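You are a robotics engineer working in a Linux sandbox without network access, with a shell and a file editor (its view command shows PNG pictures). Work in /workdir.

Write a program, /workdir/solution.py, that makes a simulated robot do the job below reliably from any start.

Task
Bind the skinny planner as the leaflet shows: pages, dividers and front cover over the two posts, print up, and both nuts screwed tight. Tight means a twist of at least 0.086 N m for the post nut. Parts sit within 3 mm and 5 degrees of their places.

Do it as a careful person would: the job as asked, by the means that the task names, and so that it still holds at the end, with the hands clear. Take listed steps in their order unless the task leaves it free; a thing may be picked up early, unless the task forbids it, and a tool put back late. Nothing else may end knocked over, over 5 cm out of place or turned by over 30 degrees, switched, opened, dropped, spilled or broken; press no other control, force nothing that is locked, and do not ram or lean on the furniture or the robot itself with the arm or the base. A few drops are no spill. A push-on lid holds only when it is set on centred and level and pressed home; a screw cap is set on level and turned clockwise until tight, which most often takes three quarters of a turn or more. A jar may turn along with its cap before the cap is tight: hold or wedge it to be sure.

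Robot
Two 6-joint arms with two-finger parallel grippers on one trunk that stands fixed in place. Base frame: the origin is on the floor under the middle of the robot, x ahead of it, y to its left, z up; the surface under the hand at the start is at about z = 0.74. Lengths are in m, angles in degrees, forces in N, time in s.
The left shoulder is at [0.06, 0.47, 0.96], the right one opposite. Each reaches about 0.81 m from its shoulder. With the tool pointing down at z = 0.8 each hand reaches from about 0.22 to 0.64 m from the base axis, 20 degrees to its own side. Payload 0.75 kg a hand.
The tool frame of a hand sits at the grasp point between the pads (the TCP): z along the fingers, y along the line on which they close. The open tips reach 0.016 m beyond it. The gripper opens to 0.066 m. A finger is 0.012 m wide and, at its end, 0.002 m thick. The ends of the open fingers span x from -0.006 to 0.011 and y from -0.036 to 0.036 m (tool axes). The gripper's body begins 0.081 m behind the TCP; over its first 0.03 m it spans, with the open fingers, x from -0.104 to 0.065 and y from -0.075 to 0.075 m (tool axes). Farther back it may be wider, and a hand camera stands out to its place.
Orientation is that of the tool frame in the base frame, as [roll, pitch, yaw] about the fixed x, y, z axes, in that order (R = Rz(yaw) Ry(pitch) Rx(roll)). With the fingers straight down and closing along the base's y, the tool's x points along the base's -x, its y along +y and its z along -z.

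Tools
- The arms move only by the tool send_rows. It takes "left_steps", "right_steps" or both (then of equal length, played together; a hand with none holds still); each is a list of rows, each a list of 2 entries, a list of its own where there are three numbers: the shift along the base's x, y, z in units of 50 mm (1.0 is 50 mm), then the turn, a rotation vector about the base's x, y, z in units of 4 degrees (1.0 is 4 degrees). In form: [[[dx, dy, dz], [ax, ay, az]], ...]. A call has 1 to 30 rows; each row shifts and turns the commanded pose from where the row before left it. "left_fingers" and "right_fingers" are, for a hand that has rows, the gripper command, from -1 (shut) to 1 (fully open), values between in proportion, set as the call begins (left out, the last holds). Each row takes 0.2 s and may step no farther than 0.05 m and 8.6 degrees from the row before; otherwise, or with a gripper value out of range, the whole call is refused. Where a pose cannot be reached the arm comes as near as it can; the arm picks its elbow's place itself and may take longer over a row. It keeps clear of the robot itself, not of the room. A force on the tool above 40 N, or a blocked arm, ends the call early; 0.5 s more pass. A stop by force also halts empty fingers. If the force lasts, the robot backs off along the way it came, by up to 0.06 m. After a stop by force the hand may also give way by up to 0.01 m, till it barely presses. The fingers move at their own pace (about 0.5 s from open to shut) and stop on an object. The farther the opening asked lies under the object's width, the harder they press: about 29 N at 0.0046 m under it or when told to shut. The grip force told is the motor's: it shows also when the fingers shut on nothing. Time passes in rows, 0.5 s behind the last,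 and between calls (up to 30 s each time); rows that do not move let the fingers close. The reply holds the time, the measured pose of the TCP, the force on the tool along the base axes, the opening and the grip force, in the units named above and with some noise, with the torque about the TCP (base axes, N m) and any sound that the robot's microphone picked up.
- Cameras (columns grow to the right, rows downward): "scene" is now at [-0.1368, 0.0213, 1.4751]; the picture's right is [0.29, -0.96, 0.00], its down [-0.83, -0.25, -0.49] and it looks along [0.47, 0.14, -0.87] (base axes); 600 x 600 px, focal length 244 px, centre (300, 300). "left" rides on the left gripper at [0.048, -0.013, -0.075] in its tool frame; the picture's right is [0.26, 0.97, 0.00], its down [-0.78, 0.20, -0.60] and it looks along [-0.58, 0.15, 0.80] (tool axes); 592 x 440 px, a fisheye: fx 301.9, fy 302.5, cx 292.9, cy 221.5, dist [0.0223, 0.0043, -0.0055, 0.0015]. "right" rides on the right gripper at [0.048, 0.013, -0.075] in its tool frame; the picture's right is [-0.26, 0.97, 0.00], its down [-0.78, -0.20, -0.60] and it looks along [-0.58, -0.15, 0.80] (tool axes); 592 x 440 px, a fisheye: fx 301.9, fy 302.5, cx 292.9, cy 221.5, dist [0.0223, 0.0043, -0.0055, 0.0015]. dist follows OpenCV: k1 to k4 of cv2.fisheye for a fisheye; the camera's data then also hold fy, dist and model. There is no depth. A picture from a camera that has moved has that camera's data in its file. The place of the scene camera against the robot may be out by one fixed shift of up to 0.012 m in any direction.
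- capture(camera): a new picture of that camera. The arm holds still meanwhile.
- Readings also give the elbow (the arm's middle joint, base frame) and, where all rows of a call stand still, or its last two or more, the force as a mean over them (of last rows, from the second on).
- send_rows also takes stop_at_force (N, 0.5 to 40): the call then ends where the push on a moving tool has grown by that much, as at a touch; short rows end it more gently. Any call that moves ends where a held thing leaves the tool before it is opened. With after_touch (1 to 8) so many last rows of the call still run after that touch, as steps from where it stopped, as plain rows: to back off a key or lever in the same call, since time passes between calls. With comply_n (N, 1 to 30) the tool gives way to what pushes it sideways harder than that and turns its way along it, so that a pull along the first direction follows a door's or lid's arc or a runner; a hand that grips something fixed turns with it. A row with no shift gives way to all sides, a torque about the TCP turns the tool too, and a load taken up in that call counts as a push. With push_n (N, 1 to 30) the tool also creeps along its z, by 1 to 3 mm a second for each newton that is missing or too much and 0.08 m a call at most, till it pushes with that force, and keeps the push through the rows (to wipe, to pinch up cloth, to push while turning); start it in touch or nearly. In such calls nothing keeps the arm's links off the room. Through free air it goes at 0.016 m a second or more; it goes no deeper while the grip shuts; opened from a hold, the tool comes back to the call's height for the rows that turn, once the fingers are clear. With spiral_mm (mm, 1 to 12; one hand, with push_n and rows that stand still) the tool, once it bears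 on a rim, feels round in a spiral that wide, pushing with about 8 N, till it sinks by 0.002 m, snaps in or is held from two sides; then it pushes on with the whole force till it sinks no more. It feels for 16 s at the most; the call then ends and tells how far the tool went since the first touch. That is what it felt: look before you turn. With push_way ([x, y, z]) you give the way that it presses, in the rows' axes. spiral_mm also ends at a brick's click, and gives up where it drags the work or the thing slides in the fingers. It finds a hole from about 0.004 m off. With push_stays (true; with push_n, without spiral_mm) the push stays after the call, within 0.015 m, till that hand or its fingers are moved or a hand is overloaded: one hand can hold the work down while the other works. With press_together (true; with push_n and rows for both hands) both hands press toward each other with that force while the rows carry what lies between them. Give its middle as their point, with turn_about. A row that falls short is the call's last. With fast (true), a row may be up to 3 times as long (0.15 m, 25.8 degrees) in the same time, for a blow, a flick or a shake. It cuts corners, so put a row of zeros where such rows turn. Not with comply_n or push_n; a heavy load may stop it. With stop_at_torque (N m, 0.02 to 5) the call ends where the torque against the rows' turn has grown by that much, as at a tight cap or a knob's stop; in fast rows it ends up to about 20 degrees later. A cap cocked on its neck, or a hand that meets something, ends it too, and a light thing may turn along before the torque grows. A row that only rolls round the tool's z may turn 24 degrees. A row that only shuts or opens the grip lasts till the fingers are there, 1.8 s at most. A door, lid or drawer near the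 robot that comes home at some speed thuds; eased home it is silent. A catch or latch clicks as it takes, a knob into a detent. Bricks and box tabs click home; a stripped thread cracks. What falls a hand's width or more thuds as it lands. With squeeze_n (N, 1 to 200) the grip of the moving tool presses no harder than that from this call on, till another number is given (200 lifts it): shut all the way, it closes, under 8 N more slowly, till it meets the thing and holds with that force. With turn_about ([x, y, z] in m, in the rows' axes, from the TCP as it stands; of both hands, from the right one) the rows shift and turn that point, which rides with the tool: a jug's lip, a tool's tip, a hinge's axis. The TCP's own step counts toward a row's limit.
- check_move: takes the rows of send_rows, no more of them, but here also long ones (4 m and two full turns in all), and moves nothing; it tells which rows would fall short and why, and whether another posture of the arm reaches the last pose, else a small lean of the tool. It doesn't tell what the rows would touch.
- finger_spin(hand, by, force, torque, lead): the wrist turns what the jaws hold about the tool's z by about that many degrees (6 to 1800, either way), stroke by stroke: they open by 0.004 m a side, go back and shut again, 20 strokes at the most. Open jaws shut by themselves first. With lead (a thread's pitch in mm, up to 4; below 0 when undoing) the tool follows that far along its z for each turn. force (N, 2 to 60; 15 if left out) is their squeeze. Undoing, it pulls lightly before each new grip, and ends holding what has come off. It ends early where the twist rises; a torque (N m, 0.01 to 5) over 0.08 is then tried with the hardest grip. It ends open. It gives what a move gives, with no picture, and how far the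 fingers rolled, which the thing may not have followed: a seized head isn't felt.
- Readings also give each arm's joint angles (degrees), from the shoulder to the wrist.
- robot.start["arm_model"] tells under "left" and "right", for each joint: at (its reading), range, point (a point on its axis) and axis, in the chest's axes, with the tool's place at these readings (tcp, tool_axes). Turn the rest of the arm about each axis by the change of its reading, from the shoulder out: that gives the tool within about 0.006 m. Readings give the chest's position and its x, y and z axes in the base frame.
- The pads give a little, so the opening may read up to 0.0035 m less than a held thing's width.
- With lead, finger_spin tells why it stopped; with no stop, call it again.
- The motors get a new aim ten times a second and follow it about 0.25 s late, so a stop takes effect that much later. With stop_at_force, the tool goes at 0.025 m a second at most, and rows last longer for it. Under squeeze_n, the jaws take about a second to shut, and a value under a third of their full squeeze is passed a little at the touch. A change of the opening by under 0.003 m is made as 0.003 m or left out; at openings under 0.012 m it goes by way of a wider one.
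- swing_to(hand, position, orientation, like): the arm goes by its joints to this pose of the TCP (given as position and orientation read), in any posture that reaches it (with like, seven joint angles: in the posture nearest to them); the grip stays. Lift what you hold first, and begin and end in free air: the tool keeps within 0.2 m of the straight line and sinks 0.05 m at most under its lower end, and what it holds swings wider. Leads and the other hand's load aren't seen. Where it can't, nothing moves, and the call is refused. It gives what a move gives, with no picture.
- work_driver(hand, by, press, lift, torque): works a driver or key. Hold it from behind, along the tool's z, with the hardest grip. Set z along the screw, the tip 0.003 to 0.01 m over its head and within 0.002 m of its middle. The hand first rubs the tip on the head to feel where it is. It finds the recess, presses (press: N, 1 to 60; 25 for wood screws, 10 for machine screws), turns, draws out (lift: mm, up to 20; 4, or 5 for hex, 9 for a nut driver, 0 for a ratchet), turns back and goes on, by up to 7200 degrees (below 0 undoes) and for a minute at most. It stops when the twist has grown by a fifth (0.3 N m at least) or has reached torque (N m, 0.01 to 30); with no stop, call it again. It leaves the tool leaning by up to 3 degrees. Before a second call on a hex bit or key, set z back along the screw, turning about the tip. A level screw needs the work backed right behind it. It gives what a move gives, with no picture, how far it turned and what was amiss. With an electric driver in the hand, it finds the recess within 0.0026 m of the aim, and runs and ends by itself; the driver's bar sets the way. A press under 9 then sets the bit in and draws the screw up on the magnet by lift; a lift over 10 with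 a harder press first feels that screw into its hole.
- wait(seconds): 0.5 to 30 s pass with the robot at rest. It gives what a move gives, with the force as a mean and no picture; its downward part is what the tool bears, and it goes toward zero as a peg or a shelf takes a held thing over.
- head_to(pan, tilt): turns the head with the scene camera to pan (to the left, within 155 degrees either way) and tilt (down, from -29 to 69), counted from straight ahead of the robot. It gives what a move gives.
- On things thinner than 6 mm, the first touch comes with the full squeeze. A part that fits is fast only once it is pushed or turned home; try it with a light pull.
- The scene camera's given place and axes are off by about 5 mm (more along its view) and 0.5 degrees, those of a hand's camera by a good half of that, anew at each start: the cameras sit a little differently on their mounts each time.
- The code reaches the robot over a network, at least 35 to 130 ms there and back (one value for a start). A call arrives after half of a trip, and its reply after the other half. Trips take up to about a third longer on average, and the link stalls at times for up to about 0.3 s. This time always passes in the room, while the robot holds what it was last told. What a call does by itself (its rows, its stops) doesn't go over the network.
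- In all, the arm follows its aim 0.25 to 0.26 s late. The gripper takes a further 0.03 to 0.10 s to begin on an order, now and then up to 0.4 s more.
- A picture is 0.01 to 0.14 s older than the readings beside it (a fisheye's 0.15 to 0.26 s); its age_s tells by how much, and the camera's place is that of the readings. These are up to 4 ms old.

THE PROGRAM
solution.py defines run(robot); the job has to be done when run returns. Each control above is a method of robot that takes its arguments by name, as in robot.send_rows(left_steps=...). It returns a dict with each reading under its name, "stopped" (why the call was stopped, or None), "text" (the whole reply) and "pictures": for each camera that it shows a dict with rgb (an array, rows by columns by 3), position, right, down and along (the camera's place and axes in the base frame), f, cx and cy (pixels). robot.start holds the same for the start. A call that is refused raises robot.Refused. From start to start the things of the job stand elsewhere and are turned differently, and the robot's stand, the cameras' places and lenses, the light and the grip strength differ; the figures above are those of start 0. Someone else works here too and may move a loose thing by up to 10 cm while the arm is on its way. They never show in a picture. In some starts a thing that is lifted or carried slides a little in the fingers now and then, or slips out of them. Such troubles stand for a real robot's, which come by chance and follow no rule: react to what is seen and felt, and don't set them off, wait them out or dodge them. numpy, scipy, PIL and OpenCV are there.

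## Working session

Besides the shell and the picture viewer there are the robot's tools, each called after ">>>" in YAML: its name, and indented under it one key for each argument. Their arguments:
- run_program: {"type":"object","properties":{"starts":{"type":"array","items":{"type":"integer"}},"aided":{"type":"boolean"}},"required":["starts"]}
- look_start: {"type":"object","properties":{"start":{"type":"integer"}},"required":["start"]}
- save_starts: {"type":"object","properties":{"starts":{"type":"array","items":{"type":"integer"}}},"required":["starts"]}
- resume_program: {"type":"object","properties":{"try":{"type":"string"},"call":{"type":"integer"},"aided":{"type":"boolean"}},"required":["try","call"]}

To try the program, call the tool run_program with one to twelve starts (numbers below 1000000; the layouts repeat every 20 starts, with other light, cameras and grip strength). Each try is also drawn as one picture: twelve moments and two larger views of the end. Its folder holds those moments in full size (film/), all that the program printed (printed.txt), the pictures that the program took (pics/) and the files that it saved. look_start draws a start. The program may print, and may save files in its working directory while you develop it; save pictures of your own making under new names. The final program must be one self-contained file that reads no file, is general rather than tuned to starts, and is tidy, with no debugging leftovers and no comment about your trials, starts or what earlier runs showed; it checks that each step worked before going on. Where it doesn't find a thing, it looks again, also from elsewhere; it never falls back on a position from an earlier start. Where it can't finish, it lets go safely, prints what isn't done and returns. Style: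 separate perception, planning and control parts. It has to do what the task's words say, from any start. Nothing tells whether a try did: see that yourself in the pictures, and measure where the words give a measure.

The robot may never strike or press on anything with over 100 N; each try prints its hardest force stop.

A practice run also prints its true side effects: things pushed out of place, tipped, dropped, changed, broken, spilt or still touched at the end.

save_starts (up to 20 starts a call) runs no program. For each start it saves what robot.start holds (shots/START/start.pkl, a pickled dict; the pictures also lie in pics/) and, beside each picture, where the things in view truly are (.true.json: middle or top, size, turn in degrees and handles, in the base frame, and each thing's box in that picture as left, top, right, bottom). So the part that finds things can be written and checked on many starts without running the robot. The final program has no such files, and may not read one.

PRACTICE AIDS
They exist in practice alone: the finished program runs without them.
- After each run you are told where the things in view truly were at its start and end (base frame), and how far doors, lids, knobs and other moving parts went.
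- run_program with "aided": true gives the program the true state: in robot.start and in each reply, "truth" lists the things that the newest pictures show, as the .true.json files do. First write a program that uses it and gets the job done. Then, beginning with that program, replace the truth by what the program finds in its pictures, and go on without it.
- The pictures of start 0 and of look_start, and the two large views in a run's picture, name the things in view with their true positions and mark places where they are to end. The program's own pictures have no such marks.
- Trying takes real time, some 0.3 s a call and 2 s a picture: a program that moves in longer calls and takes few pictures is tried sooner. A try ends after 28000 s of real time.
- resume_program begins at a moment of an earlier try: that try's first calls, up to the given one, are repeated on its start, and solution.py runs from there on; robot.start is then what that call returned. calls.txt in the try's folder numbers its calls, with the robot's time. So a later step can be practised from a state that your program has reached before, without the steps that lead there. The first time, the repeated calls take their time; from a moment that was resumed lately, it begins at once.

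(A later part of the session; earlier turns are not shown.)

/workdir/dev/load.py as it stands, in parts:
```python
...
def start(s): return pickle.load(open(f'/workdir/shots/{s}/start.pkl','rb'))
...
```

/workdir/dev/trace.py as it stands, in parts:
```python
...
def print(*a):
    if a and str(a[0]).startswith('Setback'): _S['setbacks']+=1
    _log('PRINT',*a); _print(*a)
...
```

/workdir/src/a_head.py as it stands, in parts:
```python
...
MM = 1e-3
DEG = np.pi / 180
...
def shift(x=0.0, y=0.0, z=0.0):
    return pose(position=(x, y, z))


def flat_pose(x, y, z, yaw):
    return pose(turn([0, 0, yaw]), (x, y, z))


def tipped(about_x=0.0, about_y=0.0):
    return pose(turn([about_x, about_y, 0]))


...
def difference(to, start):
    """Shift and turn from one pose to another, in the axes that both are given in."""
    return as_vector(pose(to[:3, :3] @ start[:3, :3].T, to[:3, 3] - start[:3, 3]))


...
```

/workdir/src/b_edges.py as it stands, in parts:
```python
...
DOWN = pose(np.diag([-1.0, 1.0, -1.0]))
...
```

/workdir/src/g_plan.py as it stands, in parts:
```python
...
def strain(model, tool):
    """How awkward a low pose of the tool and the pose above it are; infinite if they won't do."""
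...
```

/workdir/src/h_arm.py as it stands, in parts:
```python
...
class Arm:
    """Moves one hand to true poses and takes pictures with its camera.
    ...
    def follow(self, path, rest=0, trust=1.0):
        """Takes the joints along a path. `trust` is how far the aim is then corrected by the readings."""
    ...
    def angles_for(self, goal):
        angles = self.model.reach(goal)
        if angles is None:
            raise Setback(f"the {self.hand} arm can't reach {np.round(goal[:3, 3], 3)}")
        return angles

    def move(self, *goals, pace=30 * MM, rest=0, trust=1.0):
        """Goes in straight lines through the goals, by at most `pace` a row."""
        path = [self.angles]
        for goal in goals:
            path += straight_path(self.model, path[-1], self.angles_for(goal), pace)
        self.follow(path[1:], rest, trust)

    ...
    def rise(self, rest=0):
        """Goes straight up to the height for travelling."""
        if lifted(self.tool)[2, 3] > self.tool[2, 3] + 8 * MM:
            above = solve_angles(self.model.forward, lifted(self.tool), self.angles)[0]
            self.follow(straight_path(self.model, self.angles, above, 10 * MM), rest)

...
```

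```bash
cd /workdir; cat src/g_plan.py
```

```text
# ======================================================================================
# Planning: what lies where, and the ways to move it
# ======================================================================================

class Bench:
    """What is known to be on the table: loose parts, trays, and the planner, by its top sheet's pose."""

    def __init__(self):
        self.places = {part: [] for part in [*LEAFLET_ORDER, NUT]}
        self.trays = []
        self.planner = None
        self.bound = [BACK_COVER]
        self.thread_left = {}
        self.turned_nut = None
        self.last_nut = np.eye(4)

    @property
    def top(self):
        return self.bound[-1]

    @property
    def stack_z(self):
        return TABLE_Z + sum(part.thickness for part in self.bound)

    def usual_height(self, part):
        if part is self.top:
            return self.stack_z
        return (TRAY_FLOOR_Z if part is NUT else RAIL_Z) + part.thickness

    def bind(self, part, place):
        self.bound.append(part)
        self.places[part] = []
        self.planner = levelled(place, self.stack_z)

    def note_planner(self, place):
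        """Notes the planner's pose. What it has turned along with a nut is still left of that nut's thread."""
        if self.turned_nut is not None:
            self.thread_left[self.turned_nut] += wrapped(yaw_of(self.planner) - yaw_of(place))
        self.planner, self.turned_nut = levelled(place, self.stack_z), None

    def note_release(self, part, place, is_reversed):
        self.places[part].insert(0, place)
        if part is NUT:
            self.last_nut = place @ NUT_FLIPS[0] if is_reversed else place

    def is_reversed(self, part, place):
        """Whether the part is a nut, whose ends look alike, and is known to be the other way round than its pose."""
        return part is NUT and apart(place, self.last_nut) < 35 * MM and self.last_nut[:3, 2] @ place[:3, 2] < -0.3

    def note_tray(self, tray):
        self.trays = [other for other in self.trays if apart(other, tray) > 0.2] + [tray]

    def room_before_leaflet(self, x):
        """How far x is on this side of the leaflet, which stands behind the trays."""
        return np.mean([tray[0, 3] for tray in self.trays] or [0.39]) + 0.17 - x

    def is_before_leaflet(self, place):
        """Whether a place can be a part's, and not that of its picture on the leaflet."""
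        return self.room_before_leaflet(place[0, 3]) > 0

    def posts(self):
        return [at_height(self.planner @ shift(*post), POST_TOP_Z) for post in POSTS]

    def is_at_post(self, nut):
        """Whether what looks like a loose nut is more likely a post, or the nut on it."""
        return any(apart(nut, end) < (25 if post in self.thread_left else 10) * MM
                   for post, end in enumerate(self.posts()))

    def hangs_on_posts(self, part, place):
        """Whether a sheet is in line with the planner and lower than if it lay on the posts' ends."""
        is_in_line = is_near(levelled(place, self.stack_z), self.planner, 4 * MM, 4 * DEG)
        return is_in_line and carry(place, POSTS)[:, 2].max() - part.thickness < POST_TOP_Z - 1 * MM

    def is_propped(self, sheet):
        """Whether a sheet stands behind the planner's spine and leans on the posts, too steeply to be taken."""
        return tilt_of(sheet) > 33 * DEG and (inverse(self.planner) @ sheet)[1, 3] > POSTS[0, 1]

    def is_on_sheet(self, points):
        """Whether any of the points lies over a loose sheet."""
        return any((np.abs(carry(inverse(sheet), points)[:, :2]) < [70 * MM, 32 * MM]).all(1).any()
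                   for part in LEAFLET_ORDER for sheet in self.places[part])

    def solids(self):
        """Everything on the table as boxes: the pose of the top face, its length and its width."""
        for tray, (x, y, length, width, z) in product(self.trays, TRAY_BOXES):
            yield at_height(tray @ shift(x * MM, y * MM), z), length * MM, width * MM
        for part, places in self.places.items():
            for place in places:
                yield levelled(place) if part is NUT else place, part.length, part.width
        yield self.planner, self.top.length, self.top.width
        for post in self.posts():
            yield post, 2 * HOLE_RADIUS, 2 * HOLE_RADIUS

    def ground(self, points, margin=0.0):
        """The height of the highest thing within `margin` of each point."""
        heights = np.full(len(points), TABLE_Z)
        for face, length, width in self.solids():
            tops = face[2, 3] - (points[:, :2] - face[:2, 3]) @ face[:2, 2] / face[2, 2]
            local = (np.c_[points[:, :2], tops] - face[:3, 3]) @ face[:3, :2]
            inside = (np.abs(local) < np.array([length, width]) / 2 + margin).all(1)
            heights[inside] = np.maximum(heights, tops)[inside]
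        return heights

    def headroom(self, tool, part, margin):
        """How far the fingertips stay above the ground while they close on a part or leave it."""
        tips = [carry(tool, finger_ends(opening)) for opening in np.linspace(part.width, opening_for(part), 3)]
        return (np.tile(tips[0][:, 2], 3) - self.ground(np.vstack(tips), margin)).min()

    def is_roomy(self, spot):
        """Whether a nut could roll a little from there and still be taken from any side."""
        return self.ground(spot[None, :3, 3], 36 * MM)[0] < spot[2, 3] - NUT.thickness + 1 * MM

    def bears(self, tool, opening):
        """Whether the ground would stop the fingertips before the tool got there."""
        tips = carry(tool, finger_ends(opening))
        return (tips[:, 2] < self.ground(tips)).any()

    def landing(self, part, place):
        """A level pose on the highest thing under the part."""
        points = NUT.underside(place) if part is NUT else carry(place, part.footprint)
        return levelled(place, self.ground(points).max() + part.thickness)

    def resting_pose(self, part, place):
        """How the part would lie if it were put down there; None where it wouldn't lie still and clear."""
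        place = levelled(place)
        points = NUT.underside(place) if part is NUT else carry(place, part.footprint)
        for others, clearance in ((self.places[NUT], 25 * MM), ([self.planner], 80 * MM)):
            if any(np.linalg.norm(points[:, :2] - other[:2, 3], axis=1).min() < clearance for other in others):
                return None
        if self.is_on_sheet(points[np.abs(carry(inverse(place), points)[:, 0]) < 8 * MM]):
            return None
        heights = self.ground(points)
        if part is NUT:
            is_flat = self.ground(points, 13 * MM).max() - heights.min() < 1 * MM
            return at_height(place, heights.max() + NUT.thickness) if is_flat else None
        terms = np.c_[np.ones(len(points)), part.footprint[:, :2]]
        planes = np.array([linprog([1, x * MM, y * MM], -terms, -heights, bounds=(None, None)).x
                           for x, y in ((8, 0), (-8, 8), (-8, -8))])
        z, slope_x, slope_y = planes.mean(0)
        if np.ptp(terms @ planes.T, axis=1).max() > 1.5 * MM or np.hypot(slope_x, slope_y) > 0.22:
            return None
        return at_height(place, z) @ tipped(slope_y, -slope_x) @ shift(z=part.thickness)

    def relay_spots(self, part):
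        """Places where a part can wait for its next grip: a nut between the arms, a sheet at the trays."""
        if part is NUT:
            spots = [shift(x * MM, y * MM) for x, y in product(range(245, 400, 30), range(-120, 121, 30))]
            spots.sort(key=lambda spot: np.hypot(spot[0, 3], abs(spot[1, 3]) + 0.55))
        else:
            along = [(-72, 74), (-72, 86), (-110, 175), (-70, 175), (-30, 175)]
            across = [(-90, 100), (-90, 114), (15, 43), (-185, 100)]
            spots = [flat_pose(x * MM, side * y * MM, 0, yaw) for places, yaw in ((along, 0), (across, np.pi / 2))
                     for (x, y), side in product(places, (1, -1))]
            spots = [tray @ spot @ end for tray, spot, end in product(self.trays, TRAY_SLOTS + spots, ENDS)]
        spots = [self.resting_pose(part, spot) for spot in spots]
        return [spot for spot in spots if spot is not None][:12 if part is NUT else None]


TRAVEL_Z = 0.816
NEAREST_FINGER_X = 0.212
NEAREST_POST_X = 0.27
LEANS = np.arange(-30, 31, 7.5) * DEG
BEARINGS = np.arange(0, 360, 30) * DEG
RELAY_COST = 2.5


def lifted(tool):
    """The pose above, at which the hand and its load pass over everything."""
    return at_height(tool, max(tool[2, 3], TRAVEL_Z + 40 * MM * np.sin(tilt_of(tool @ DOWN))))


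def opening_for(part):
    return min(part.width + 36 * MM, FULL_OPENING)


def full_depth(part):
    """How far the fingertips should reach below a part's top."""
    return (8 if part in (NUT, FRONT_COVER) else 10) * MM


def grip_at(part, hold, depth):
    """The tool's pose in the part's frame."""
    middle = part.thickness / 2
    return shift(z=-middle) @ hold @ shift(z=TIP_DEPTH + middle - depth) @ DOWN


def free_depth(bench, part, place, hold):
    """The depth of grip that the ground round the part leaves room for."""
    tool = place @ grip_at(part, hold, full_depth(part))
    lack = (1.5 if part is NUT else 0.5) * MM - bench.headroom(tool, part, (1.5 if part is NUT else 3) * MM)
    return full_depth(part) - max(0, lack) / -tool[2, 2]


def holds(part, leans):
    """The ways to hold a part, each with its cost: upright and by the middle is best."""
    if part is NUT:
        return [(abs(lean) / (10 * DEG) + (1.5 - slide) / 3, tipped(0, lean) @ shift(slide * MM))
                for lean, slide in product(leans, (1.5, -2))]
    return [(abs(lean) / (10 * DEG) + abs(slide) / 10, shift(slide * MM) @ end @ tipped(0, lean))
            for lean, slide, end in product(leans, (0, -20, 20, -36, 36), ENDS)]


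def stances(part, place):
    """The poses that a part at this place may be taken to have: a nut is round and has two like ends."""
    if part is not NUT:
        return [place]
    if is_on_side(place):
        return [place @ flip for flip in NUT_FLIPS]
    return [flat_pose(*place[:3, 3], yaw) for yaw in BEARINGS]


def strain(model, tool):
    """How awkward a low pose of the tool and the pose above it are; infinite if they won't do."""
    too_near = carry(tool, finger_ends(FULL_OPENING))[:, 0].min() < NEAREST_FINGER_X
    body = carry(tool, HAND_BODY)
    leans_too_far = body[:, 0].max() > tool[0, 3] + 135 * MM or body[:, 2].min() < RAIL_Z
    low = None if too_near or leans_too_far else model.reach(tool)
    high = None if low is None else model.reach(lifted(tool))
    if high is None or abs(high[5] - low[5]) > np.pi:
        return np.inf
    leeway = min(model.leeway(low), model.leeway(high)) / DEG
    return max(0, 10 / leeway - 1) + 0.1 * abs(low[5]) if leeway > 2 else np.inf


@dataclass
class Leg:
    """One arm's way of taking a part from one place to another, or of dragging it there."""
    cost: float
    arm: object
    hold: np.ndarray
    start: np.ndarray
    end: np.ndarray
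    onward: "Leg" = None
    is_drag: bool = False


def plan_legs(bench, arm, part, place, ends, leans, enough):
    """The cheapest few ways for an arm to take the part from its place to one of the ends."""
    legs = []
    for cost, hold in sorted(holds(part, leans), key=lambda option: option[0]):
        if len(legs) >= enough and cost > legs[enough - 1].cost:
            break
        grip = grip_at(part, hold, full_depth(part))
        starts = [(strain(arm.model, start @ grip), start) for start in stances(part, place)]
        starts = [(effort, start) for effort, start in starts if effort < np.inf]
        if not starts:
            continue
        end_effort, end = min(((strain(arm.model, end @ grip), end) for end in ends), key=lambda pair: pair[0])
        for effort, start in starts if end_effort < np.inf else []:
            depth = free_depth(bench, part, start, hold)
            open_tip_drop = (opening_for(part) - part.width) / 2 * abs(start[2, 1])
            if depth > open_tip_drop:
                close_calls = sum(bench.headroom(start @ grip, part, gap * MM) < 0 for gap in (3, 5, 9) if part is NUT)
                drawbacks = (full_depth(part) - depth) / (2 * MM) + close_calls + 5 * bench.is_reversed(part, start)
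                legs.append(Leg(cost + effort + end_effort + drawbacks, arm, hold, start, end))
        legs.sort(key=lambda leg: leg.cost)
    return legs[:enough]


def plan_route(bench, builder, arms, part, place, goal, visited):
    """Yields first legs of the part's way to its goal, best first: straight there or by a new relay.

    A nut that doesn't stand on its underside is taken at one slant and let go at another, from which
    it tips over: from its top onto its side, and from its side onto its end.
    """
    def last_legs(start, enough):
        return plan_legs(bench, builder, part, start, [goal], [0] if part is NUT else LEANS, enough)

    must_tip = part is NUT and is_on_side(place) or bench.is_reversed(part, place)
    legs = [] if must_tip else last_legs(place, 4)
    yield from (leg for leg in legs if leg.cost < RELAY_COST)
    legs = [leg for leg in legs if leg.cost >= RELAY_COST]
    for spot in bench.relay_spots(part):
        ends, leans, avoided = stances(part, spot), LEANS, [place, *visited]
        if must_tip:
            lean, slant, rise = (60, 30, 3) if is_on_side(place) else (30, 66, 1.5)
            ends = [end @ shift(z=rise * MM) @ tipped(0, way * DEG) for end, way in product(ends, (-slant, slant))]
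            leans, avoided = (-lean * DEG, lean * DEG), []
        if all(apart(spot, other) > 30 * MM for other in avoided):
            detour = RELAY_COST * (2 if must_tip and not bench.is_roomy(spot) else 1)
            for onward, arm in product(last_legs(spot, 1), arms):
                for leg in plan_legs(bench, arm, part, place, ends, leans, 3 if part is NUT else 1):
                    legs.append(replace(leg, cost=leg.cost + detour + onward.cost, onward=onward))
    yield from sorted(legs, key=lambda leg: leg.cost)


def plan_drags(bench, arms, part, place, downhill):
    """Yields ways to draw a sheet downhill and onto open ground, with the fingertips on its lower half."""
    def obstruction(end):
        points, descent = carry(end, part.footprint), (end - place)[:2, 3] @ downhill
        overshoot = max(0, -bench.room_before_leaflet(points[:, 0].max()))
        return bench.ground(points, 10 * MM).mean() + overshoot - descent / 2

    end = min((shift(*turn([0, 0, yaw])[:, 0] * 45 * MM) @ place for yaw in BEARINGS), key=obstruction)
    spot = shift(y=np.clip(50 * downhill @ place[:2, 1], -14, 14) * MM)
    legs = []
    for arm, yaw in product(arms, BEARINGS):
        hold = spot @ pose(place[:3, :3].T @ turn([0, 0, yaw])) @ shift(3 * MM)
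        cost = sum(strain(arm.model, stop @ grip_at(part, hold, 0)) for stop in (place, end))
        legs += [Leg(cost, arm, hold, place, end, is_drag=True)] if cost < np.inf else []
    yield from sorted(legs, key=lambda leg: leg.cost)


def nut_goal(model, post, roll=133 * DEG):
    """The nut's pose on top of a post, turned so that the wrist is rolled back for a stroke."""
    for yaw in (0, np.pi):
        place = flat_pose(*post[:2, 3], POST_TOP_Z + NUT.thickness, yaw)
        angles = model.reach(place @ DOWN)
        if angles is not None:
            return place @ flat_pose(0, 0, 0, roll - angles[5])
    return place


@dataclass
class Stroke:
    """One turn of the wrist with a nut: how far, in what steps, to what twist (N m) and under what press (N).

    The press keeps the planner from turning along. It goes through the nut, or through the
    fingertips where they bear on the cover, which leaves the whole grip for the twist.
    """
    angle: float
    step: float
    torque: float
    press: float
    bears_on_cover: bool = False


CATCH_THREAD = Stroke(270 * DEG, 22.5 * DEG, 0.06, 10)
RUN_DOWN = Stroke(334 * DEG, 22.5 * DEG, 0.06, 12)
SNUG_UP = Stroke(54 * DEG, 6 * DEG, 0.15, 16, bears_on_cover=True)
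FEEL_FOR_END = replace(SNUG_UP, angle=30 * DEG, step=3 * DEG, torque=0.11)
FULL_TWIST = replace(FEEL_FOR_END, torque=0.4)
STROKE_DEPTH = 6 * MM
STROKE_GRIP = grip_at(NUT, shift(1.5 * MM), STROKE_DEPTH)
STROKE_LEEWAY = (2.2 * MM, 3 * MM, 2 * MM)


def stroke_stance(model, planner, post, stroke):
    """A seated nut's pose, turned as a stroke begins. Fingertips find the cover on either side along its spine."""
    end = planner @ shift(*POSTS[post])
    if not stroke.bears_on_cover:
        return at_height(nut_goal(model, end, stroke.angle / 2), NUT_SEAT_Z)
    places = [at_height(end @ flat_pose(0, 0, 0, yaw * DEG + stroke.angle / 2), NUT_SEAT_Z) for yaw in (90, -90)]
    return min(places, key=lambda place: strain(model, place @ STROKE_GRIP))
```

```bash
cd /workdir; cat dev/trace.py; cat dev/x15.py; cat dev/t_runups.py; grep -h "= descend" runs/029_start62[12]/trace.txt | head -40
```

```text
import pickle as _pickle, time as _time, traceback as _tb
cv2.setNumThreads(1)
np.set_printoptions(precision=1,suppress=True,linewidth=220)
class _Abort(BaseException): pass
_CAP_T,_CAP_S=2800,12
_S={'setbacks':0,'t':0.,'pic':0,'depth':0,'call':0,'truth':[]}
_out=None
def _log(*a):
    _out.write('%6.1f c%-4d p%-3d '%(_S['t'],_S['call'],_S['pic'])+'  '*_S['depth']+' '.join(str(x) for x in a)+'\n'); _out.flush()
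def _sh(x):
    if isinstance(x,np.ndarray) and x.shape==(4,4):
        if x[2,2]<0: return 'T'+_sh(x@DOWN)
        return '<%.1f %.1f %.1f|%.1f %.1f %.1f>'%(*(x[:3,3]*1e3),*Rotation.from_matrix(x[:3,:3]).as_euler('xyz',degrees=True))
    if isinstance(x,Part): return x.name
    if isinstance(x,Arm): return x.hand
    if isinstance(x,Fit): return 'fit %.2f %s'%(x.support,_sh(x.place))
    if isinstance(x,Leg): return 'leg %.1f %s hold%s %s->%s %s'%(x.cost,x.arm.hand,_sh(x.hold),_sh(x.start),_sh(x.end),'DRAG' if x.is_drag else 'last' if x.onward is None else 'relay')
    if isinstance(x,Stroke): return '.'
    if isinstance(x,(list,tuple)) and len(x)>6: return '[%d]'%len(x)
    if isinstance(x,(list,tuple)): return '['+', '.join(_sh(y) for y in x)+']'
    if isinstance(x,(float,np.floating)): return '%.4g'%x
    if isinstance(x,(Picture,Binder,np.ndarray,Landmark)) or callable(x): return '.'
    return str(x)
def _wrap(owner,name,enter=False,extra=None,quiet=False):
    f=owner[name] if isinstance(owner,dict) else getattr(owner,name)
    def g(*a,**k):
        args=' '.join(s for s in map(_sh,a) if s!='.')
        if enter: _log('>',name,args)
        _S['depth']+=enter; t=_time.process_time()
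        try: r=f(*a,**k)
        except Exception as e: _S['depth']-=enter; _log('!',name,type(e).__name__,e); raise
        _S['depth']-=enter; t=_time.process_time()-t
        if quiet and not r: return r
        if not enter or r is not None or extra: _log('=',name,'' if enter else args,'->',_sh(r),extra(*a) if extra else '','(%.0fs cpu)'%t if t>2 and not enter else '')
        return r
    if isinstance(owner,dict): owner[name]=g
    else: setattr(owner,name,g)
def _st(b,*a):
    A=b.arm; r=A.reply
    return 'tool%s w%.1f F%s'%(_sh(A.tool),A.opening*1e3,r[A.hand+'_wrist_force'])+(' grip'+_sh(b.load.grip) if b.load else '')
for _n in ('sight_sheet','sight_held','sight_posts','sight_nuts','spot_sheets','spot_nuts','spot_tray','sight_stack'): _wrap(globals(),_n)
for _n in ('bind_sheet','fit_nut','survey','find','thread_sheet','set_nut','has_nut','run_down','tighten','make_room','put_down','press_home','overview'): _wrap(Binder,_n,True)
_wrap(Binder,'calibrate',True,lambda b,p:'err %s mount %s miss %.2f'%(b.arm.model.errors[:12]/DEG,b.arm.model.errors[12:15]*1e3,b.arm.model.worst_miss(b.arm.model.landmarks[-1])*1e3))
for _n in ('pick','drag','look_with_load','lower_and_let_go'): _wrap(Binder,_n,False,_st)
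for _n in ('choose_leg',): _wrap(Binder,_n)
_wrap(Binder,'note_if_bound',quiet=True)
_fn=Binder.face_nut
def _face_nut(b,post,stroke):
    _S['all']=True
    try: _fn(b,post,stroke)
    finally: _S['all']=False
    _log('= face_nut nut in tool',(inverse(b.arm.tool)@b.nut_place(post))[:3,3]*1e3,'z %.1f'%(b.arm.tool[2,3]*1e3),'planner',_sh(b.bench.planner))
Binder.face_nut=_face_nut
_tn=Binder.turn_nut
def _turn_nut(b,post,stroke,*a):
    A=b.arm; send=A.send; left=b.bench.thread_left[post]; o=[]
    def spy(aims,**k):
        if 'stop_at_torque' in k: o.append('z%.1f w%.1f F%s T%.2f'%(A.tool[2,3]*1e3,A.opening*1e3,A.reply[A.hand+'_wrist_force'],A.reply[A.hand+'_wrist_torque'][2]))
        r=send(aims,**k)
        if 'stop_at_torque' in k: o.append('-> z%.1f w%.1f F%s T%.2f'%(A.tool[2,3]*1e3,A.opening*1e3,A.reply[A.hand+'_wrist_force'],A.reply[A.hand+'_wrist_torque'][2]))
        return r
    A.send=spy; r='ERR'
    try: r=_tn(b,post,stroke,*a); return r
    finally:
        del A.send
        _log('= turn_nut %d/%d t%.3f p%d %s left %d'%((left-b.bench.thread_left[post])/DEG,stroke.angle/DEG+.01,stroke.torque,stroke.press,{True:'STOP',False:'free'}.get(r,r),b.bench.thread_left[post]/DEG),' '.join(o).replace(', ',' '))
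Binder.turn_nut=_turn_nut
_wrap(globals(),'sight_round_post')
_wrap(Arm,'wiggle',False,lambda A:'z%.1f'%(A.tool[2,3]*1e3))
_wrap(Arm,'set_on',False,lambda A,goal,p:'err %s'%(difference(A.tool,goal)*[1e3,1e3,1e3,57,57,57]))
_print=print
def print(*a):
    if a and str(a[0]).startswith('Setback'): _S['setbacks']+=1
    _log('PRINT',*a); _print(*a)
def _truth(T):
    out=[]
    for t in T:
        n=t['name']
        if not any(w in n for w in ('cover','block','divider','nut','tray','leaflet')): continue
        same=[u for u in _S['truth'] if u['name']==n]
        u=min(same,key=lambda u:np.linalg.norm(np.subtract(u['centre'],t['centre']))) if same else None
        d=np.linalg.norm(np.subtract(u['centre'],t['centre'])) if u else 9
        if u is None or (n=='post nut' and len(same)<2 and d>.1): _S['truth'].append(dict(t)); new=True
        else:
            new=d>.0025 or abs((u['yaw']-t['yaw']+180)%360-180)>2 or abs(u['tilt']-t['tilt'])>2 or (_S.get('all') and (n=='back cover' or (n=='post nut' and t['centre'][2]>.765)))
            if new: u.update(t)
        if new: out.append('%s(%d,%d,%d|%d,t%d)'%(''.join(w[:4] for w in n.split()[:2]),*np.round(np.array(t['centre'])*1e3),t['yaw']+90,t['tilt']))
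    if out: _log('TRUE',' '.join(out))
class Recorder:
    def __init__(s,robot):
        s._r=robot; s.start=robot.start; s.Refused=robot.Refused; s._f=open('log.pkl','wb'); s._put('start',{},robot.start)
    def _put(s,name,k,r):
        if isinstance(r,dict) and name!='start' and r.get('pictures'):
            r=dict(r,pictures={c:{k_:v for k_,v in p.items() if k_!='rgb'} for c,p in r['pictures'].items()})
        _pickle.dump((name,k,r),s._f); s._f.flush()
    def __getattr__(s,name):
        def call(**k):
            _S['call']+=1
            if _S['t']>_CAP_T or _S['setbacks']>_CAP_S: raise _Abort('cap')
            try: r=getattr(s._r,name)(**k)
            except s.Refused as e: s._put(name,k,'Refused '+str(e)); _log('REFUSED',name,e); raise
            s._put(name,k,r); _S['t']=r.get('time',_S['t']); _S['pic']+=name=='capture'
            if name=='capture': _truth(r.get('truth',[]))
            odd=[l for l in r['text'].split('\n') if not l.startswith(('left','right','chest','head','time','truth','taken','every row','stops so far'))]
            if odd and 'torque grew' not in odd[0]: _log('NOTE',name,' / '.join(odd)[:260])
            return r
        return call
_run=run
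def run(robot):
    global _out
    _out=open('trace.txt','w')
    try: _run(Recorder(robot))
    except _Abort: _log('ABORTED by dev cap'); print('ABORTED by dev cap')
    except Exception: _log(_tb.format_exc()); raise
    _log('end cpu %.0f'%_time.process_time())
# nuts put down next to rails and fetched again; pull test after setting on; no tightening
_CAP_T=1700; _CAP_S=14
_X={'done':set(),'fake':None}
_wrap(Binder,'comes_off',True,_st)
_ru=Arm.run_up
def _run_up(A,angles,way,trust):
    _ru(A,angles,way,trust)
    if way is not A.RUN_UP: _X.setdefault('e',[]).append(np.round(difference(A.tool,A.model.tool(angles))[:3]*1e3,1))
Arm.run_up=_run_up
_wrap(Arm,'descend',False,lambda A,*a:' '.join(map(str,_X.pop('e',[]))))
def _round(b,R):
    b.fetch(NUT,nut_goal(b.builder.model,b.bench.posts()[0]))
    for _ in range(200):
        tray=b.bench.trays[R.integers(len(b.bench.trays))]; rail=R.choice([-25,-25,55]); side=R.choice([-1,-1,1]); d=R.uniform(8,16)
        spot=at_height(tray@flat_pose((rail+side*(4.5+d))*MM,R.uniform(-100,100)*MM,0,0 if side<0 else np.pi),TRAY_FLOOR_Z+NUT.thickness)
        tool=spot@b.load.grip
        if strain(b.arm.model,tool)<3 and b.arm.accepts(lifted(b.arm.tool),lifted(tool),tool): break
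    b.arm.travel(tool); b.look_with_load(); _log('MODE by rail',rail,side,'%.1f'%d,_sh(spot))
    b.arm.descend(shift(z=14*MM)@spot@b.load.grip,shift(z=28*MM)@spot@b.load.grip)
    b.arm.move(shift(z=1.5*MM)@spot@b.load.grip,pace=3*MM,rest=2,trust=0.); b.let_go()
    if R.random()<.5: b.lost_at[NUT]=spot
    else: b.bench.places[NUT].insert(0,shift(30*MM,40*MM)@spot)
_so=Arm.set_on
def _set_on(A,goal,points):
    f,_X['fake']=_X['fake'],None
    if f=='high': _log('MODE seems high'); _so(A,goal,points); goal[2,3]-=3*MM
    elif f=='aside': _log('MODE aside'); _so(A,shift(y=3.5*MM)@goal,points)
    else: _so(A,goal,points)
Arm.set_on=_set_on
_fn0=Binder.fit_nut
def _fit(b,post):
    R=np.random.default_rng(int(abs(b.robot.start['left_position'][0])*1e4)+int(b.robot.start['pictures']['scene']['rgb'][:50].sum()))
    if post not in _X['done']:
        _X['done'].add(post)
        if post==0:
            for k in range(5): b.persist(lambda:_round(b,R))
        _X['fake']=('high','aside')[post]
    _fn0(b,post)
Binder.fit_nut=_fit
Binder.run_down=Binder.tighten=lambda *a:None
"""t_runups.py PREFIX... : run-ups per set_on"""
import sys,glob,re
for pre in sys.argv[1:]:
    for d in sorted(glob.glob('/workdir/runs/%s_*'%pre)):
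        try: L=open(d+'/trace.txt').read().split('\n')
        except: continue
        out=[];pc=0
        for i,l in enumerate(L):
            m=re.match(r'\s*[\d.]+ c(\d+)',l)
            if not m: continue
            c=int(m.group(1))
            if '= set_on' in l:
                nxt=' '.join(L[i+1:i+9])
                out.append('%d%s'%(c-pc-3,'!' if 'askew' in nxt else ''))
            pc=c
        print(d[-12:],' '.join(out))
 569.8 c324  p89    = descend left T<359.4 -44.9 769.1|0.0 -7.5 2.0> T<359.4 -44.9 783.1|0.0 -7.5 2.0> -> None [-1.2  3.2 -5.6] [0.  0.7 0.3] 
 692.9 c388  p102 = descend left T<282.0 517.2 764.0|0.0 0.0 0.0> T<282.0 517.2 778.0|0.0 0.0 0.0> -> None [ 1.7 -0.1 -0. ] [-0.7 -0.8  0.5] 
 703.2 c395  p103 = descend left T<318.0 504.4 780.3|0.0 0.0 -7.7> T<318.0 504.4 794.3|0.0 0.0 -7.7> -> None [-1.5 -0.3 -0.4] [-0.6 -0.3 -0.8] 
 736.8 c418  p108 = descend left T<318.9 504.9 764.0|0.0 0.0 0.0> T<318.9 504.9 778.0|0.0 0.0 0.0> -> None [3.4 0.5 3.1] [-2.9  0.4 -1.1] [ 1.8  0.1 -0.4] [-1.7 -0.7 -1.8] [ 4.8 -0.9  8.2] 
 779.1 c440  p109 = descend left T<315.4 504.6 764.0|0.0 0.0 0.0> T<315.4 504.6 778.0|0.0 0.0 0.0> -> None [-2.3 -1.2 -0.3] [4.8 0.2 0.4] [-3.5 -0.2 -1.2] [2.9 1.5 0.9] [-6.3 -0.9 -2.1] [ 4.  -0.9  0.4] [-3.3 -0.3 -1.5] [4.8 2.2 0.5] [-2.1 -0.2 -0.3] [3.3 1.4 1. ] [-2.8 -1.6 -1.3] [3.  1.4 0.2] 
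 798.1 c450  p111 = descend left T<359.0 594.4 778.3|-0.0 0.0 172.2> T<359.0 594.4 792.3|-0.0 0.0 172.2> -> None [-3.9 -0.3  0.9] [0.9 2.1 1.7] [-0.7 -0.7 -0.7] 
 865.6 c476  p115 = descend left T<362.1 594.3 764.0|0.0 0.0 180.0> T<362.1 594.3 778.0|0.0 0.0 180.0> -> None [-0.3 -1.7  1. ] [-0.8  1.6  1. ] [-1.6 -1.8  0. ] [5.3 2.9 3.3] [-1.6 -0.5 -0. ] [4.3 1.  1.5] [-2.3  0.6 -0.3] [3.7 0.1 1. ] [-3.5 -1.5 -0.3] [2.  2.6 0.3] [-1.1 -0.5 -0.2] 
 890.7 c487  p116 = descend left T<324.5 579.0 777.8|0.0 0.0 -7.9> T<324.5 579.0 791.8|0.0 0.0 -7.9> -> None [-1.8  1.7 -2.1] [ 0.2 -1.8 -1.1] [-1.2 -0.1 -0.5] [-2.5  0.1 -1.1] [0.7 0.4 0.8] 
 951.1 c526  p127 = descend left T<273.1 -39.8 764.0|0.0 0.0 -60.0> T<273.1 -39.8 778.0|0.0 0.0 -60.0> -> None [-1.3  2.1 -1.6] [ 2.4 -1.8  2.5] [ 0.1 -1.1  0.1] 
 965.5 c533  p128 = descend left T<334.8 640.6 780.2|0.0 -0.0 -7.4> T<334.8 640.6 794.2|0.0 -0.0 -7.4> -> None [-3.4 -1.3 -0.8] [ 0.3 -0.1  0.8] 
1029.1 c557  p132 = descend left T<334.0 640.2 764.0|0.0 0.0 0.0> T<334.0 640.2 778.0|0.0 0.0 0.0> -> None [-2.2 -0.6 -1.5] [2.9 3.4 1.4] [-2.9 -2.7 -2. ] [2.2 2.4 1.5] [-3.  -4.3 -1.4] [ 0.3  2.5 -0.6] [-0.1 -0.9  0.5] 
1042.6 c566  p134 = descend left T<321.0 552.7 780.4|-0.0 0.0 -7.4> T<321.0 552.7 794.4|-0.0 0.0 -7.4> -> None [-2.6 -1.5 -4.7] [-0.1  0.3 -2.8] [-1.   0.3 -0.6] 
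1099.2 c594  p141   = descend left T<320.6 551.7 764.0|0.0 0.0 0.0> T<320.6 551.7 778.0|0.0 0.0 0.0> -> None [ 2.7 -0.7  0.8] [-3.9  1.2  0.9] [3.3 0.7 0.1] [-3.3 -0.2 -0.7] [ 0.9 -0.2 -0.6] 
1210.8 c667  p163   = descend left T<336.3 589.0 763.8|0.0 30.0 -1.5> T<336.3 589.0 777.8|0.0 30.0 -1.5> -> None [-1.2 -0.6  1.4] [-1.   0.7  1.9] [3.7 0.7 5. ] [-4.1 -0.6 -0.9] [6.  0.5 7.9] 
1246.7 c688  p165   = descend left T<336.7 589.3 763.8|-0.0 30.0 -2.0> T<336.7 589.3 777.8|-0.0 30.0 -2.0> -> None [-1.7 -0.   1.2] [4.4 2.5 5.4] [-1.8 -1.3  1.3] [-1.1 -0.2  1. ] [1.3 0.1 2.5] [-0.1  1.1  1.6] [ 0.5 -0.3  2.4] [2.6 1.5 3. ] 
 460.5 c277  p77    = descend left T<348.3 -62.2 768.8|0.0 -15.0 -4.1> T<348.3 -62.2 782.8|0.0 -15.0 -4.1> -> None [-2.2  2.9 -3.7] [2.4 0.6 1.1] [-0.4 -6.4 10.9] 
 500.1 c297  p79    = descend left T<347.8 -61.4 768.8|0.0 -15.0 -4.1> T<347.8 -61.4 782.8|0.0 -15.0 -4.1> -> None [ 0.1 -1.5  1.6] [-1.9  1.9 -3.2] [ 0.7  3.4 -3. ] [-1.1 -3.6  2.9] [1.2 0.2 1.5] [ 0.8 -1.9  2.3] [-2.   3.1 -3.5] [ 2.  -1.9  1.8] [0.5 0.9 1.7] [-1.  -3.1  1.2] [-1.   4.5 -3.5] [ 0.9 -1.6  1. ] 
 582.9 c339  p86  = descend left T<236.4 449.6 764.0|0.0 0.0 0.0> T<236.4 449.6 778.0|0.0 0.0 0.0> -> None [-1.7 -0.9 -0.6] [ 4.9 -0.3  0.6] [-3.   0.   0.2] [ 3.  -0.6 -1. ] [-1.9  0.7  0.8] [ 2.2 -0.2 -0.6] [1.1 1.  0.1] [-3.1  0.1  0.1] [2.4 0.5 0.3] [-2.7  1.  -1.3] [ 2.5 -0.9  1.4] [-2.2  1.2  0. ] 
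 599.9 c347  p87  = descend left T<348.0 26.7 779.6|-0.0 -0.0 176.0> T<348.0 26.7 793.6|-0.0 -0.0 176.0> -> None [ 0.1  1.6 -0.4] [ 0.9 -0.4 -0.3] 
 650.6 c375  p92  = descend left T<345.6 27.4 764.0|0.0 0.0 0.0> T<345.6 27.4 778.0|0.0 0.0 0.0> -> None [-0.9 -2.1  0.1] [-0.3  1.1 -1. ] [ 1.1 -3.8  3.6] [-0.8  3.  -0.8] [ 1.5 -4.2  2.8] [-0.   2.9 -0.9] [ 0.4 -2.   0.1] [-0.8  0.9 -1.1] [ 0.8 -0.9  0.4] 
 673.3 c385  p93  = descend left T<299.9 432.5 778.3|0.0 0.0 -178.8> T<299.9 432.5 792.3|0.0 0.0 -178.8> -> None [-4.7  0.3 -3.9] [-1.5  0.6 -1.6] [-1.2  0.  -1.7] [ 0.  -0.3 -0.7] 
 706.4 c403  p97  = descend left T<299.6 433.2 764.0|0.0 0.0 180.0> T<299.6 433.2 778.0|0.0 0.0 180.0> -> None [-0.7  0.5 -1. ] 
 740.1 c418  p98  = descend left T<334.0 15.0 777.3|-0.0 0.0 175.8> T<334.0 15.0 791.3|-0.0 0.0 175.8> -> None [-0.3 -0.3 -4. ] [ 0.7 -1.8 -0.4] [-1.5 -0.7 -2.4] [ 1.8  0.6 -0.5] [-0.6 -2.4  1.2] [-0.2  1.2 -1.4] [ 0.9 -0.5  1.2] [ 0.1 -1.5  0.4] [-0.9  1.   0.4] [ 0.2  0.2 -0. ] 
 815.7 c443  p101 = descend left T<334.2 11.5 764.0|0.0 0.0 180.0> T<334.2 11.5 778.0|0.0 0.0 180.0> -> None [-0.1  3.  -1.2] [ 0.3 -1.6  1.2] [-0.4  2.  -1.1] [-0.9 -1.1 -0. ] [ 3.4 -2.1  3.1] [-1.9  1.4 -1.1] [ 1.2  0.1 -0.7] [-0.8 -1.1 -1. ] [ 0.3  1.  -0.5] 
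 831.3 c452  p102 = descend left T<333.5 15.6 777.4|0.0 -0.0 175.6> T<333.5 15.6 791.4|0.0 -0.0 175.6> -> None [-1.   0.8  1.1] [2.5 0.9 1.5] [-2.2 -0.9 -0.6] [ 0.8 -0.2 -0.5] 
 938.5 c498  p110 = descend right T<378.1 -70.1 764.0|0.0 0.0 0.0> T<378.1 -70.1 778.0|0.0 0.0 0.0> -> None [1.3 3.2 2.2] [-0.8 -2.3 -0.7] [0.3 2.5 0.9] [3.1 0.7 1. ] [-2.9 -1.4 -0.8] [2.3 1.7 2.4] [-1.2 -1.8 -0.8] [ 1.6  0.4 -0.9] [-2.7 -1.9 -0.8] [1.2 0.8 0.2] [-1.6 -1.6 -0.8] [2.6 2.5 1.6] 
 993.0 c529  p116 = descend left T<263.9 30.8 764.0|0.0 0.0 -60.0> T<263.9 30.8 778.0|0.0 0.0 -60.0> -> None [ 0.2  1.5 -0. ] [ 0.3 -1.3  0.6] [ 0.7  2.1 -0.5] [-0.6 -2.6  0.9] [ 1.9 -2.1  1.4] [-0.3  1.3 -0.9] [ 1.4 -2.6  1.2] [-1.   0.6 -0.5] 
1010.5 c538  p118 = descend left T<330.9 -14.1 777.4|-0.0 0.0 175.7> T<330.9 -14.1 791.4|-0.0 0.0 175.7> -> None [-1.9  1.2 -3.4] [ 0.2 -1.1  0.7] [-1.  -0.2  0.2] 
1097.4 c574  p126   = descend left T<243.8 -54.2 764.0|0.0 0.0 0.0> T<243.8 -54.2 778.0|0.0 0.0 0.0> -> None [-0.4 -2.4  1. ] [ 0.5  1.6 -0.7] [ 0.5 -1.6  2.1] [ 1.2  1.1 -0.6] [-1.4 -0.6 -0.5] [ 0.2  0.7 -0.5] 
1194.4 c621  p135   = descend left T<328.3 -12.4 764.0|0.0 0.0 180.0> T<328.3 -12.4 778.0|0.0 0.0 180.0> -> None [-1.3  0.7  0.2] [ 3.5 -2.3  1.3] [-1.3  0.8 -0.9] [-0.4 -0.8  0.5] 
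```

```bash
cd /workdir; cat dev/build.py; cat > dev/x16.py <<'EOF'
# descend strategies in free air
cv2.setNumThreads(1)
np.set_printoptions(precision=1,suppress=True,linewidth=220)
def run(robot):
    import pickle
    out=[]
    R=np.random.default_rng(int(abs(robot.start['left_position'][0])*1e4)+int(robot.start['pictures']['scene']['rgb'][:50].sum()))
    hand='left' if R.random()<.5 else 'right'; s=1 if hand=='left' else -1
    A=Arm(robot,hand)
    n=0
    while n<7:
        goal=flat_pose(R.uniform(.24,.38),s*R.uniform(.05,.6),.83,R.choice([0,np.pi])+R.uniform(-1,1))@tipped(0,R.choice([0,0,0,-15*DEG]))@DOWN
        if strain(A.model,goal)>2: continue
        n+=1
        for name in R.permutation(list('ABCDE')):
            try:
                A.move(shift(R.uniform(-.03,.03),R.uniform(-.03,.03),.06)@goal)
                A.move(shift(z=52*MM)@goal,rest=3)
                A.move(shift(z=27*MM)@goal,pace=8*MM,rest=1,trust=.7)
                A.move(shift(z=14*MM)@goal,pace=4*MM,rest=1,trust=.5)
                q=A.angles_for(goal); way=q-A.angles_for(shift(z=14*MM)@goal); up=q-way
                down=[q-sh*way for sh in (.5,.25,.12,.05,0)]
                ex=np.sign(way)*np.maximum(0,1.2*DEG-np.abs(way))+.7*way
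                path={'A':[up,up]+down,
                      'B':[up]+[up-sh*A.RUN_UP for sh in (1,1,.5,.2,0)]+down,
                      'C':[up]+[up-sh*A.RUN_UP*.6 for sh in (1,1,.5,.2,0)]+down,
                      'D':[up]+[up-sh*ex for sh in (1,1,.5,.2,0)]+down,
                      'E':[q-sh*A.RUN_UP for sh in (1,1,.5,.25,.12,.05,0)]}[name]
                E=[];J=[]
                for trust in (.6,.4,.4,.4,.4,.4):
                    A.follow(path,3,trust)
                    E.append(difference(A.tool,goal)[:3]*1e3); J.append((A.angles-q)/DEG)
                out.append((name,hand,goal,way/DEG,np.array(E),np.array(J)))
            except (Setback,robot.Refused) as e: print(e)
        pickle.dump(out,open('out.pkl','wb'))
    A.rise()
EOF
python dev/build.py dev/x16.py
```

```text
import sys,glob
s='\n\n'.join(open(f).read().strip('\n')+'\n' for f in sorted(glob.glob('/workdir/src/*.py')))
for f in sys.argv[1:]: s+='\n\n'+open(f).read()
open('/workdir/solution.py','w').write(s); compile(s,'solution.py','exec'); print(len(s.splitlines()),'lines')
2325 lines
```

>>> run_program:
  starts: [640,641,642,643]
  aided: true

```text
start 640: the program ran to its end; ended at 906 s after 355 calls; force stops 0; side effects: none; picture: runs/030_start640/film.png
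truly, at the start (base frame, m): back cover middle [0.342, 0.254, 0.757], turned -20.0 degrees; note page block middle [0.325, 0.515, 0.76], turned -92.0 degrees; teal tab divider middle [0.344, -0.141, 0.759], turned -95.0 degrees; week page block middle [0.322, 0.429, 0.76], turned -92.0 degrees; orange tab divider middle [0.358, 0.031, 0.759], turned -95.0 degrees; month page block middle [0.327, 0.601, 0.76], turned -92.0 degrees; striped front cover middle [0.345, -0.055, 0.759], turned -95.0 degrees; post nut middle [0.227, 0.422, 0.751], turned -62.0 degrees; post nut middle [0.241, -0.046, 0.751], turned 85.0 degrees; planner leaflet middle [0.645, 0.236, 0.873], turned -100.0 degrees; cover tray middle [0.33, -0.053, 0.749], turned -95.0 degrees; page tray middle [0.31, 0.515, 0.749], turned -92.0 degrees; folded teal t-shirt middle [0.53, -0.405, 0.771], turned -89.0 degrees
truly, at the end (base frame, m): back cover middle [0.342, 0.254, 0.757], turned -20.0 degrees; note page block middle [0.325, 0.515, 0.76], turned -92.0 degrees; teal tab divider middle [0.344, -0.141, 0.759], turned -95.0 degrees; week page block middle [0.322, 0.429, 0.76], turned -92.0 degrees; orange tab divider middle [0.358, 0.031, 0.759], turned -95.0 degrees; month page block middle [0.327, 0.601, 0.76], turned -92.0 degrees; striped front cover middle [0.345, -0.055, 0.759], turned -95.0 degrees; post nut middle [0.227, 0.422, 0.751], turned -62.0 degrees; post nut middle [0.241, -0.046, 0.751], turned 85.0 degrees; cover tray middle [0.33, -0.053, 0.749], turned -95.0 degrees; folded teal t-shirt middle [0.53, -0.405, 0.771], turned -89.0 degrees; folded teal t-shirt middle [0.54, -0.401, 0.75], turned -91.0 degrees; planner leaflet middle [0.645, 0.236, 0.873], turned -100.0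 degrees; page tray middle [0.31, 0.515, 0.749], turned -92.0 degrees

start 641: the program ran to its end; ended at 855 s after 353 calls; force stops 0; side effects: none; picture: runs/030_start641/film.png
truly, at the start (base frame, m): back cover middle [0.439, 0.24, 0.757], turned 125.0 degrees; note page block middle [0.387, 0.571, 0.76], turned -97.0 degrees; teal tab divider middle [0.385, -0.123, 0.759], turned -87.0 degrees; week page block middle [0.377, 0.486, 0.76], turned -97.0 degrees; orange tab divider middle [0.376, 0.049, 0.759], turned -87.0 degrees; month page block middle [0.398, 0.657, 0.76], turned -97.0 degrees; striped front cover middle [0.375, -0.037, 0.759], turned -87.0 degrees; post nut middle [0.286, 0.523, 0.751], turned -22.0 degrees; post nut middle [0.287, -0.033, 0.751], turned 138.0 degrees; cover tray middle [0.36, -0.038, 0.749], turned -87.0 degrees; planner leaflet middle [0.686, 0.274, 0.873], turned -82.0 degrees; page tray middle [0.372, 0.573, 0.749], turned -97.0 degrees; folded teal t-shirt middle [0.58, -0.355, 0.771], turned -89.0 degrees; folded teal t-shirt middle [0.59, -0.351, 0.75], turned -91.0 degrees
truly, at the end (base frame, m): back cover middle [0.439, 0.24, 0.757], turned 125.0 degrees; note page block middle [0.387, 0.571, 0.76], turned -97.0 degrees; teal tab divider middle [0.385, -0.123, 0.759], turned -87.0 degrees; week page block middle [0.377, 0.486, 0.76], turned -97.0 degrees; orange tab divider middle [0.376, 0.049, 0.759], turned -87.0 degrees; month page block middle [0.398, 0.657, 0.76], turned -97.0 degrees; striped front cover middle [0.375, -0.037, 0.759], turned -87.0 degrees; post nut middle [0.286, 0.523, 0.751], turned -22.0 degrees; post nut middle [0.287, -0.033, 0.751], turned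 138.0 degrees; cover tray middle [0.36, -0.038, 0.749], turned -87.0 degrees; folded teal t-shirt middle [0.58, -0.355, 0.771], turned -89.0 degrees; folded teal t-shirt middle [0.59, -0.351, 0.75], turned -91.0 degrees; planner leaflet middle [0.686, 0.274, 0.873], turned -82.0 degrees

start 642: the program ran to its end; ended at 892 s after 355 calls; force stops 0; side effects: none; picture: runs/030_start642/film.png
truly, at the start (base frame, m): back cover middle [0.419, 0.195, 0.757], turned -165.0 degrees; note page block middle [0.326, 0.487, 0.76], turned -88.0 degrees; teal tab divider middle [0.361, -0.145, 0.759], turned -93.0 degrees; week page block middle [0.329, 0.401, 0.76], turned -88.0 degrees; orange tab divider middle [0.371, 0.026, 0.759], turned -93.0 degrees; month page block middle [0.323, 0.573, 0.76], turned -88.0 degrees; striped front cover middle [0.36, -0.059, 0.759], turned -93.0 degrees; post nut middle [0.241, 0.453, 0.751], turned 52.0 degrees; post nut middle [0.255, -0.053, 0.751], turned 87.0 degrees; planner leaflet middle [0.634, 0.226, 0.873], turned -85.0 degrees; cover tray middle [0.345, -0.058, 0.749], turned -93.0 degrees; page tray middle [0.311, 0.486, 0.749], turned -88.0 degrees; folded teal t-shirt middle [0.53, -0.405, 0.771], turned -89.0 degrees; folded teal t-shirt middle [0.54, -0.401, 0.75], turned -91.0 degrees
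truly, at the end (base frame, m): back cover middle [0.419, 0.195, 0.757], turned -165.0 degrees; note page block middle [0.326, 0.487, 0.76], turned -88.0 degrees; teal tab divider middle [0.361, -0.145, 0.759], turned -93.0 degrees; week page block middle [0.329, 0.401, 0.76], turned -88.0 degrees; orange tab divider middle [0.371, 0.026, 0.759], turned -93.0 degrees; month page block middle [0.323, 0.573, 0.76], turned -88.0 degrees; striped front cover middle [0.36, -0.059, 0.759], turned -93.0 degrees; post nut middle [0.241, 0.453, 0.751], turned 52.0 degrees; post nut middle [0.255, -0.053, 0.751], turned 87.0 degrees; cover tray middle [0.345, -0.058, 0.749], turned -93.0 degrees; planner leaflet middle [0.634, 0.226, 0.873], turned -85.0 degrees; folded teal t-shirt middle [0.53, -0.405, 0.771], turned -89.0 degrees; folded teal t-shirt middle [0.54, -0.401, 0.75], turned -91.0 degrees; page tray middle [0.311, 0.486, 0.749], turned -88.0 degrees

start 643: the program ran to its end; ended at 889 s after 354 calls; force stops 0; side effects: none; picture: runs/030_start643/film.png
truly, at the start (base frame, m): back cover middle [0.391, 0.192, 0.757], turned -122.0 degrees; note page block middle [0.388, 0.49, 0.76], turned -91.0 degrees; teal tab divider middle [0.412, -0.163, 0.759], turned -82.0 degrees; week page block middle [0.387, 0.404, 0.76], turned -91.0 degrees; orange tab divider middle [0.389, 0.008, 0.759], turned -82.0 degrees; month page block middle [0.39, 0.576, 0.76], turned -91.0 degrees; striped front cover middle [0.395, -0.078, 0.759], turned -82.0 degrees; post nut middle [0.294, 0.419, 0.751], turned 158.0 degrees; post nut middle [0.291, -0.093, 0.751], turned 98.0 degrees; cover tray middle [0.38, -0.08, 0.749], turned -82.0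 degrees; planner leaflet middle [0.664, 0.165, 0.873], turned -86.0 degrees; page tray middle [0.373, 0.49, 0.749], turned -91.0 degrees
truly, at the end (base frame, m): back cover middle [0.391, 0.192, 0.757], turned -122.0 degrees; note page block middle [0.388, 0.49, 0.76], turned -91.0 degrees; teal tab divider middle [0.412, -0.163, 0.759], turned -82.0 degrees; week page block middle [0.387, 0.404, 0.76], turned -91.0 degrees; orange tab divider middle [0.389, 0.008, 0.759], turned -82.0 degrees; month page block middle [0.39, 0.576, 0.76], turned -91.0 degrees; striped front cover middle [0.395, -0.078, 0.759], turned -82.0 degrees; post nut middle [0.294, 0.419, 0.751], turned 158.0 degrees; post nut middle [0.291, -0.093, 0.751], turned 98.0 degrees; cover tray middle [0.38, -0.08, 0.749], turned -82.0 degrees; folded teal t-shirt middle [0.58, -0.455, 0.771], turned -89.0 degrees; folded teal t-shirt middle [0.59, -0.451, 0.75], turned -91.0 degrees; planner leaflet middle [0.664, 0.165, 0.873], turned -86.0 degrees; page tray middle [0.373, 0.49, 0.749], turned -91.0 degrees
```

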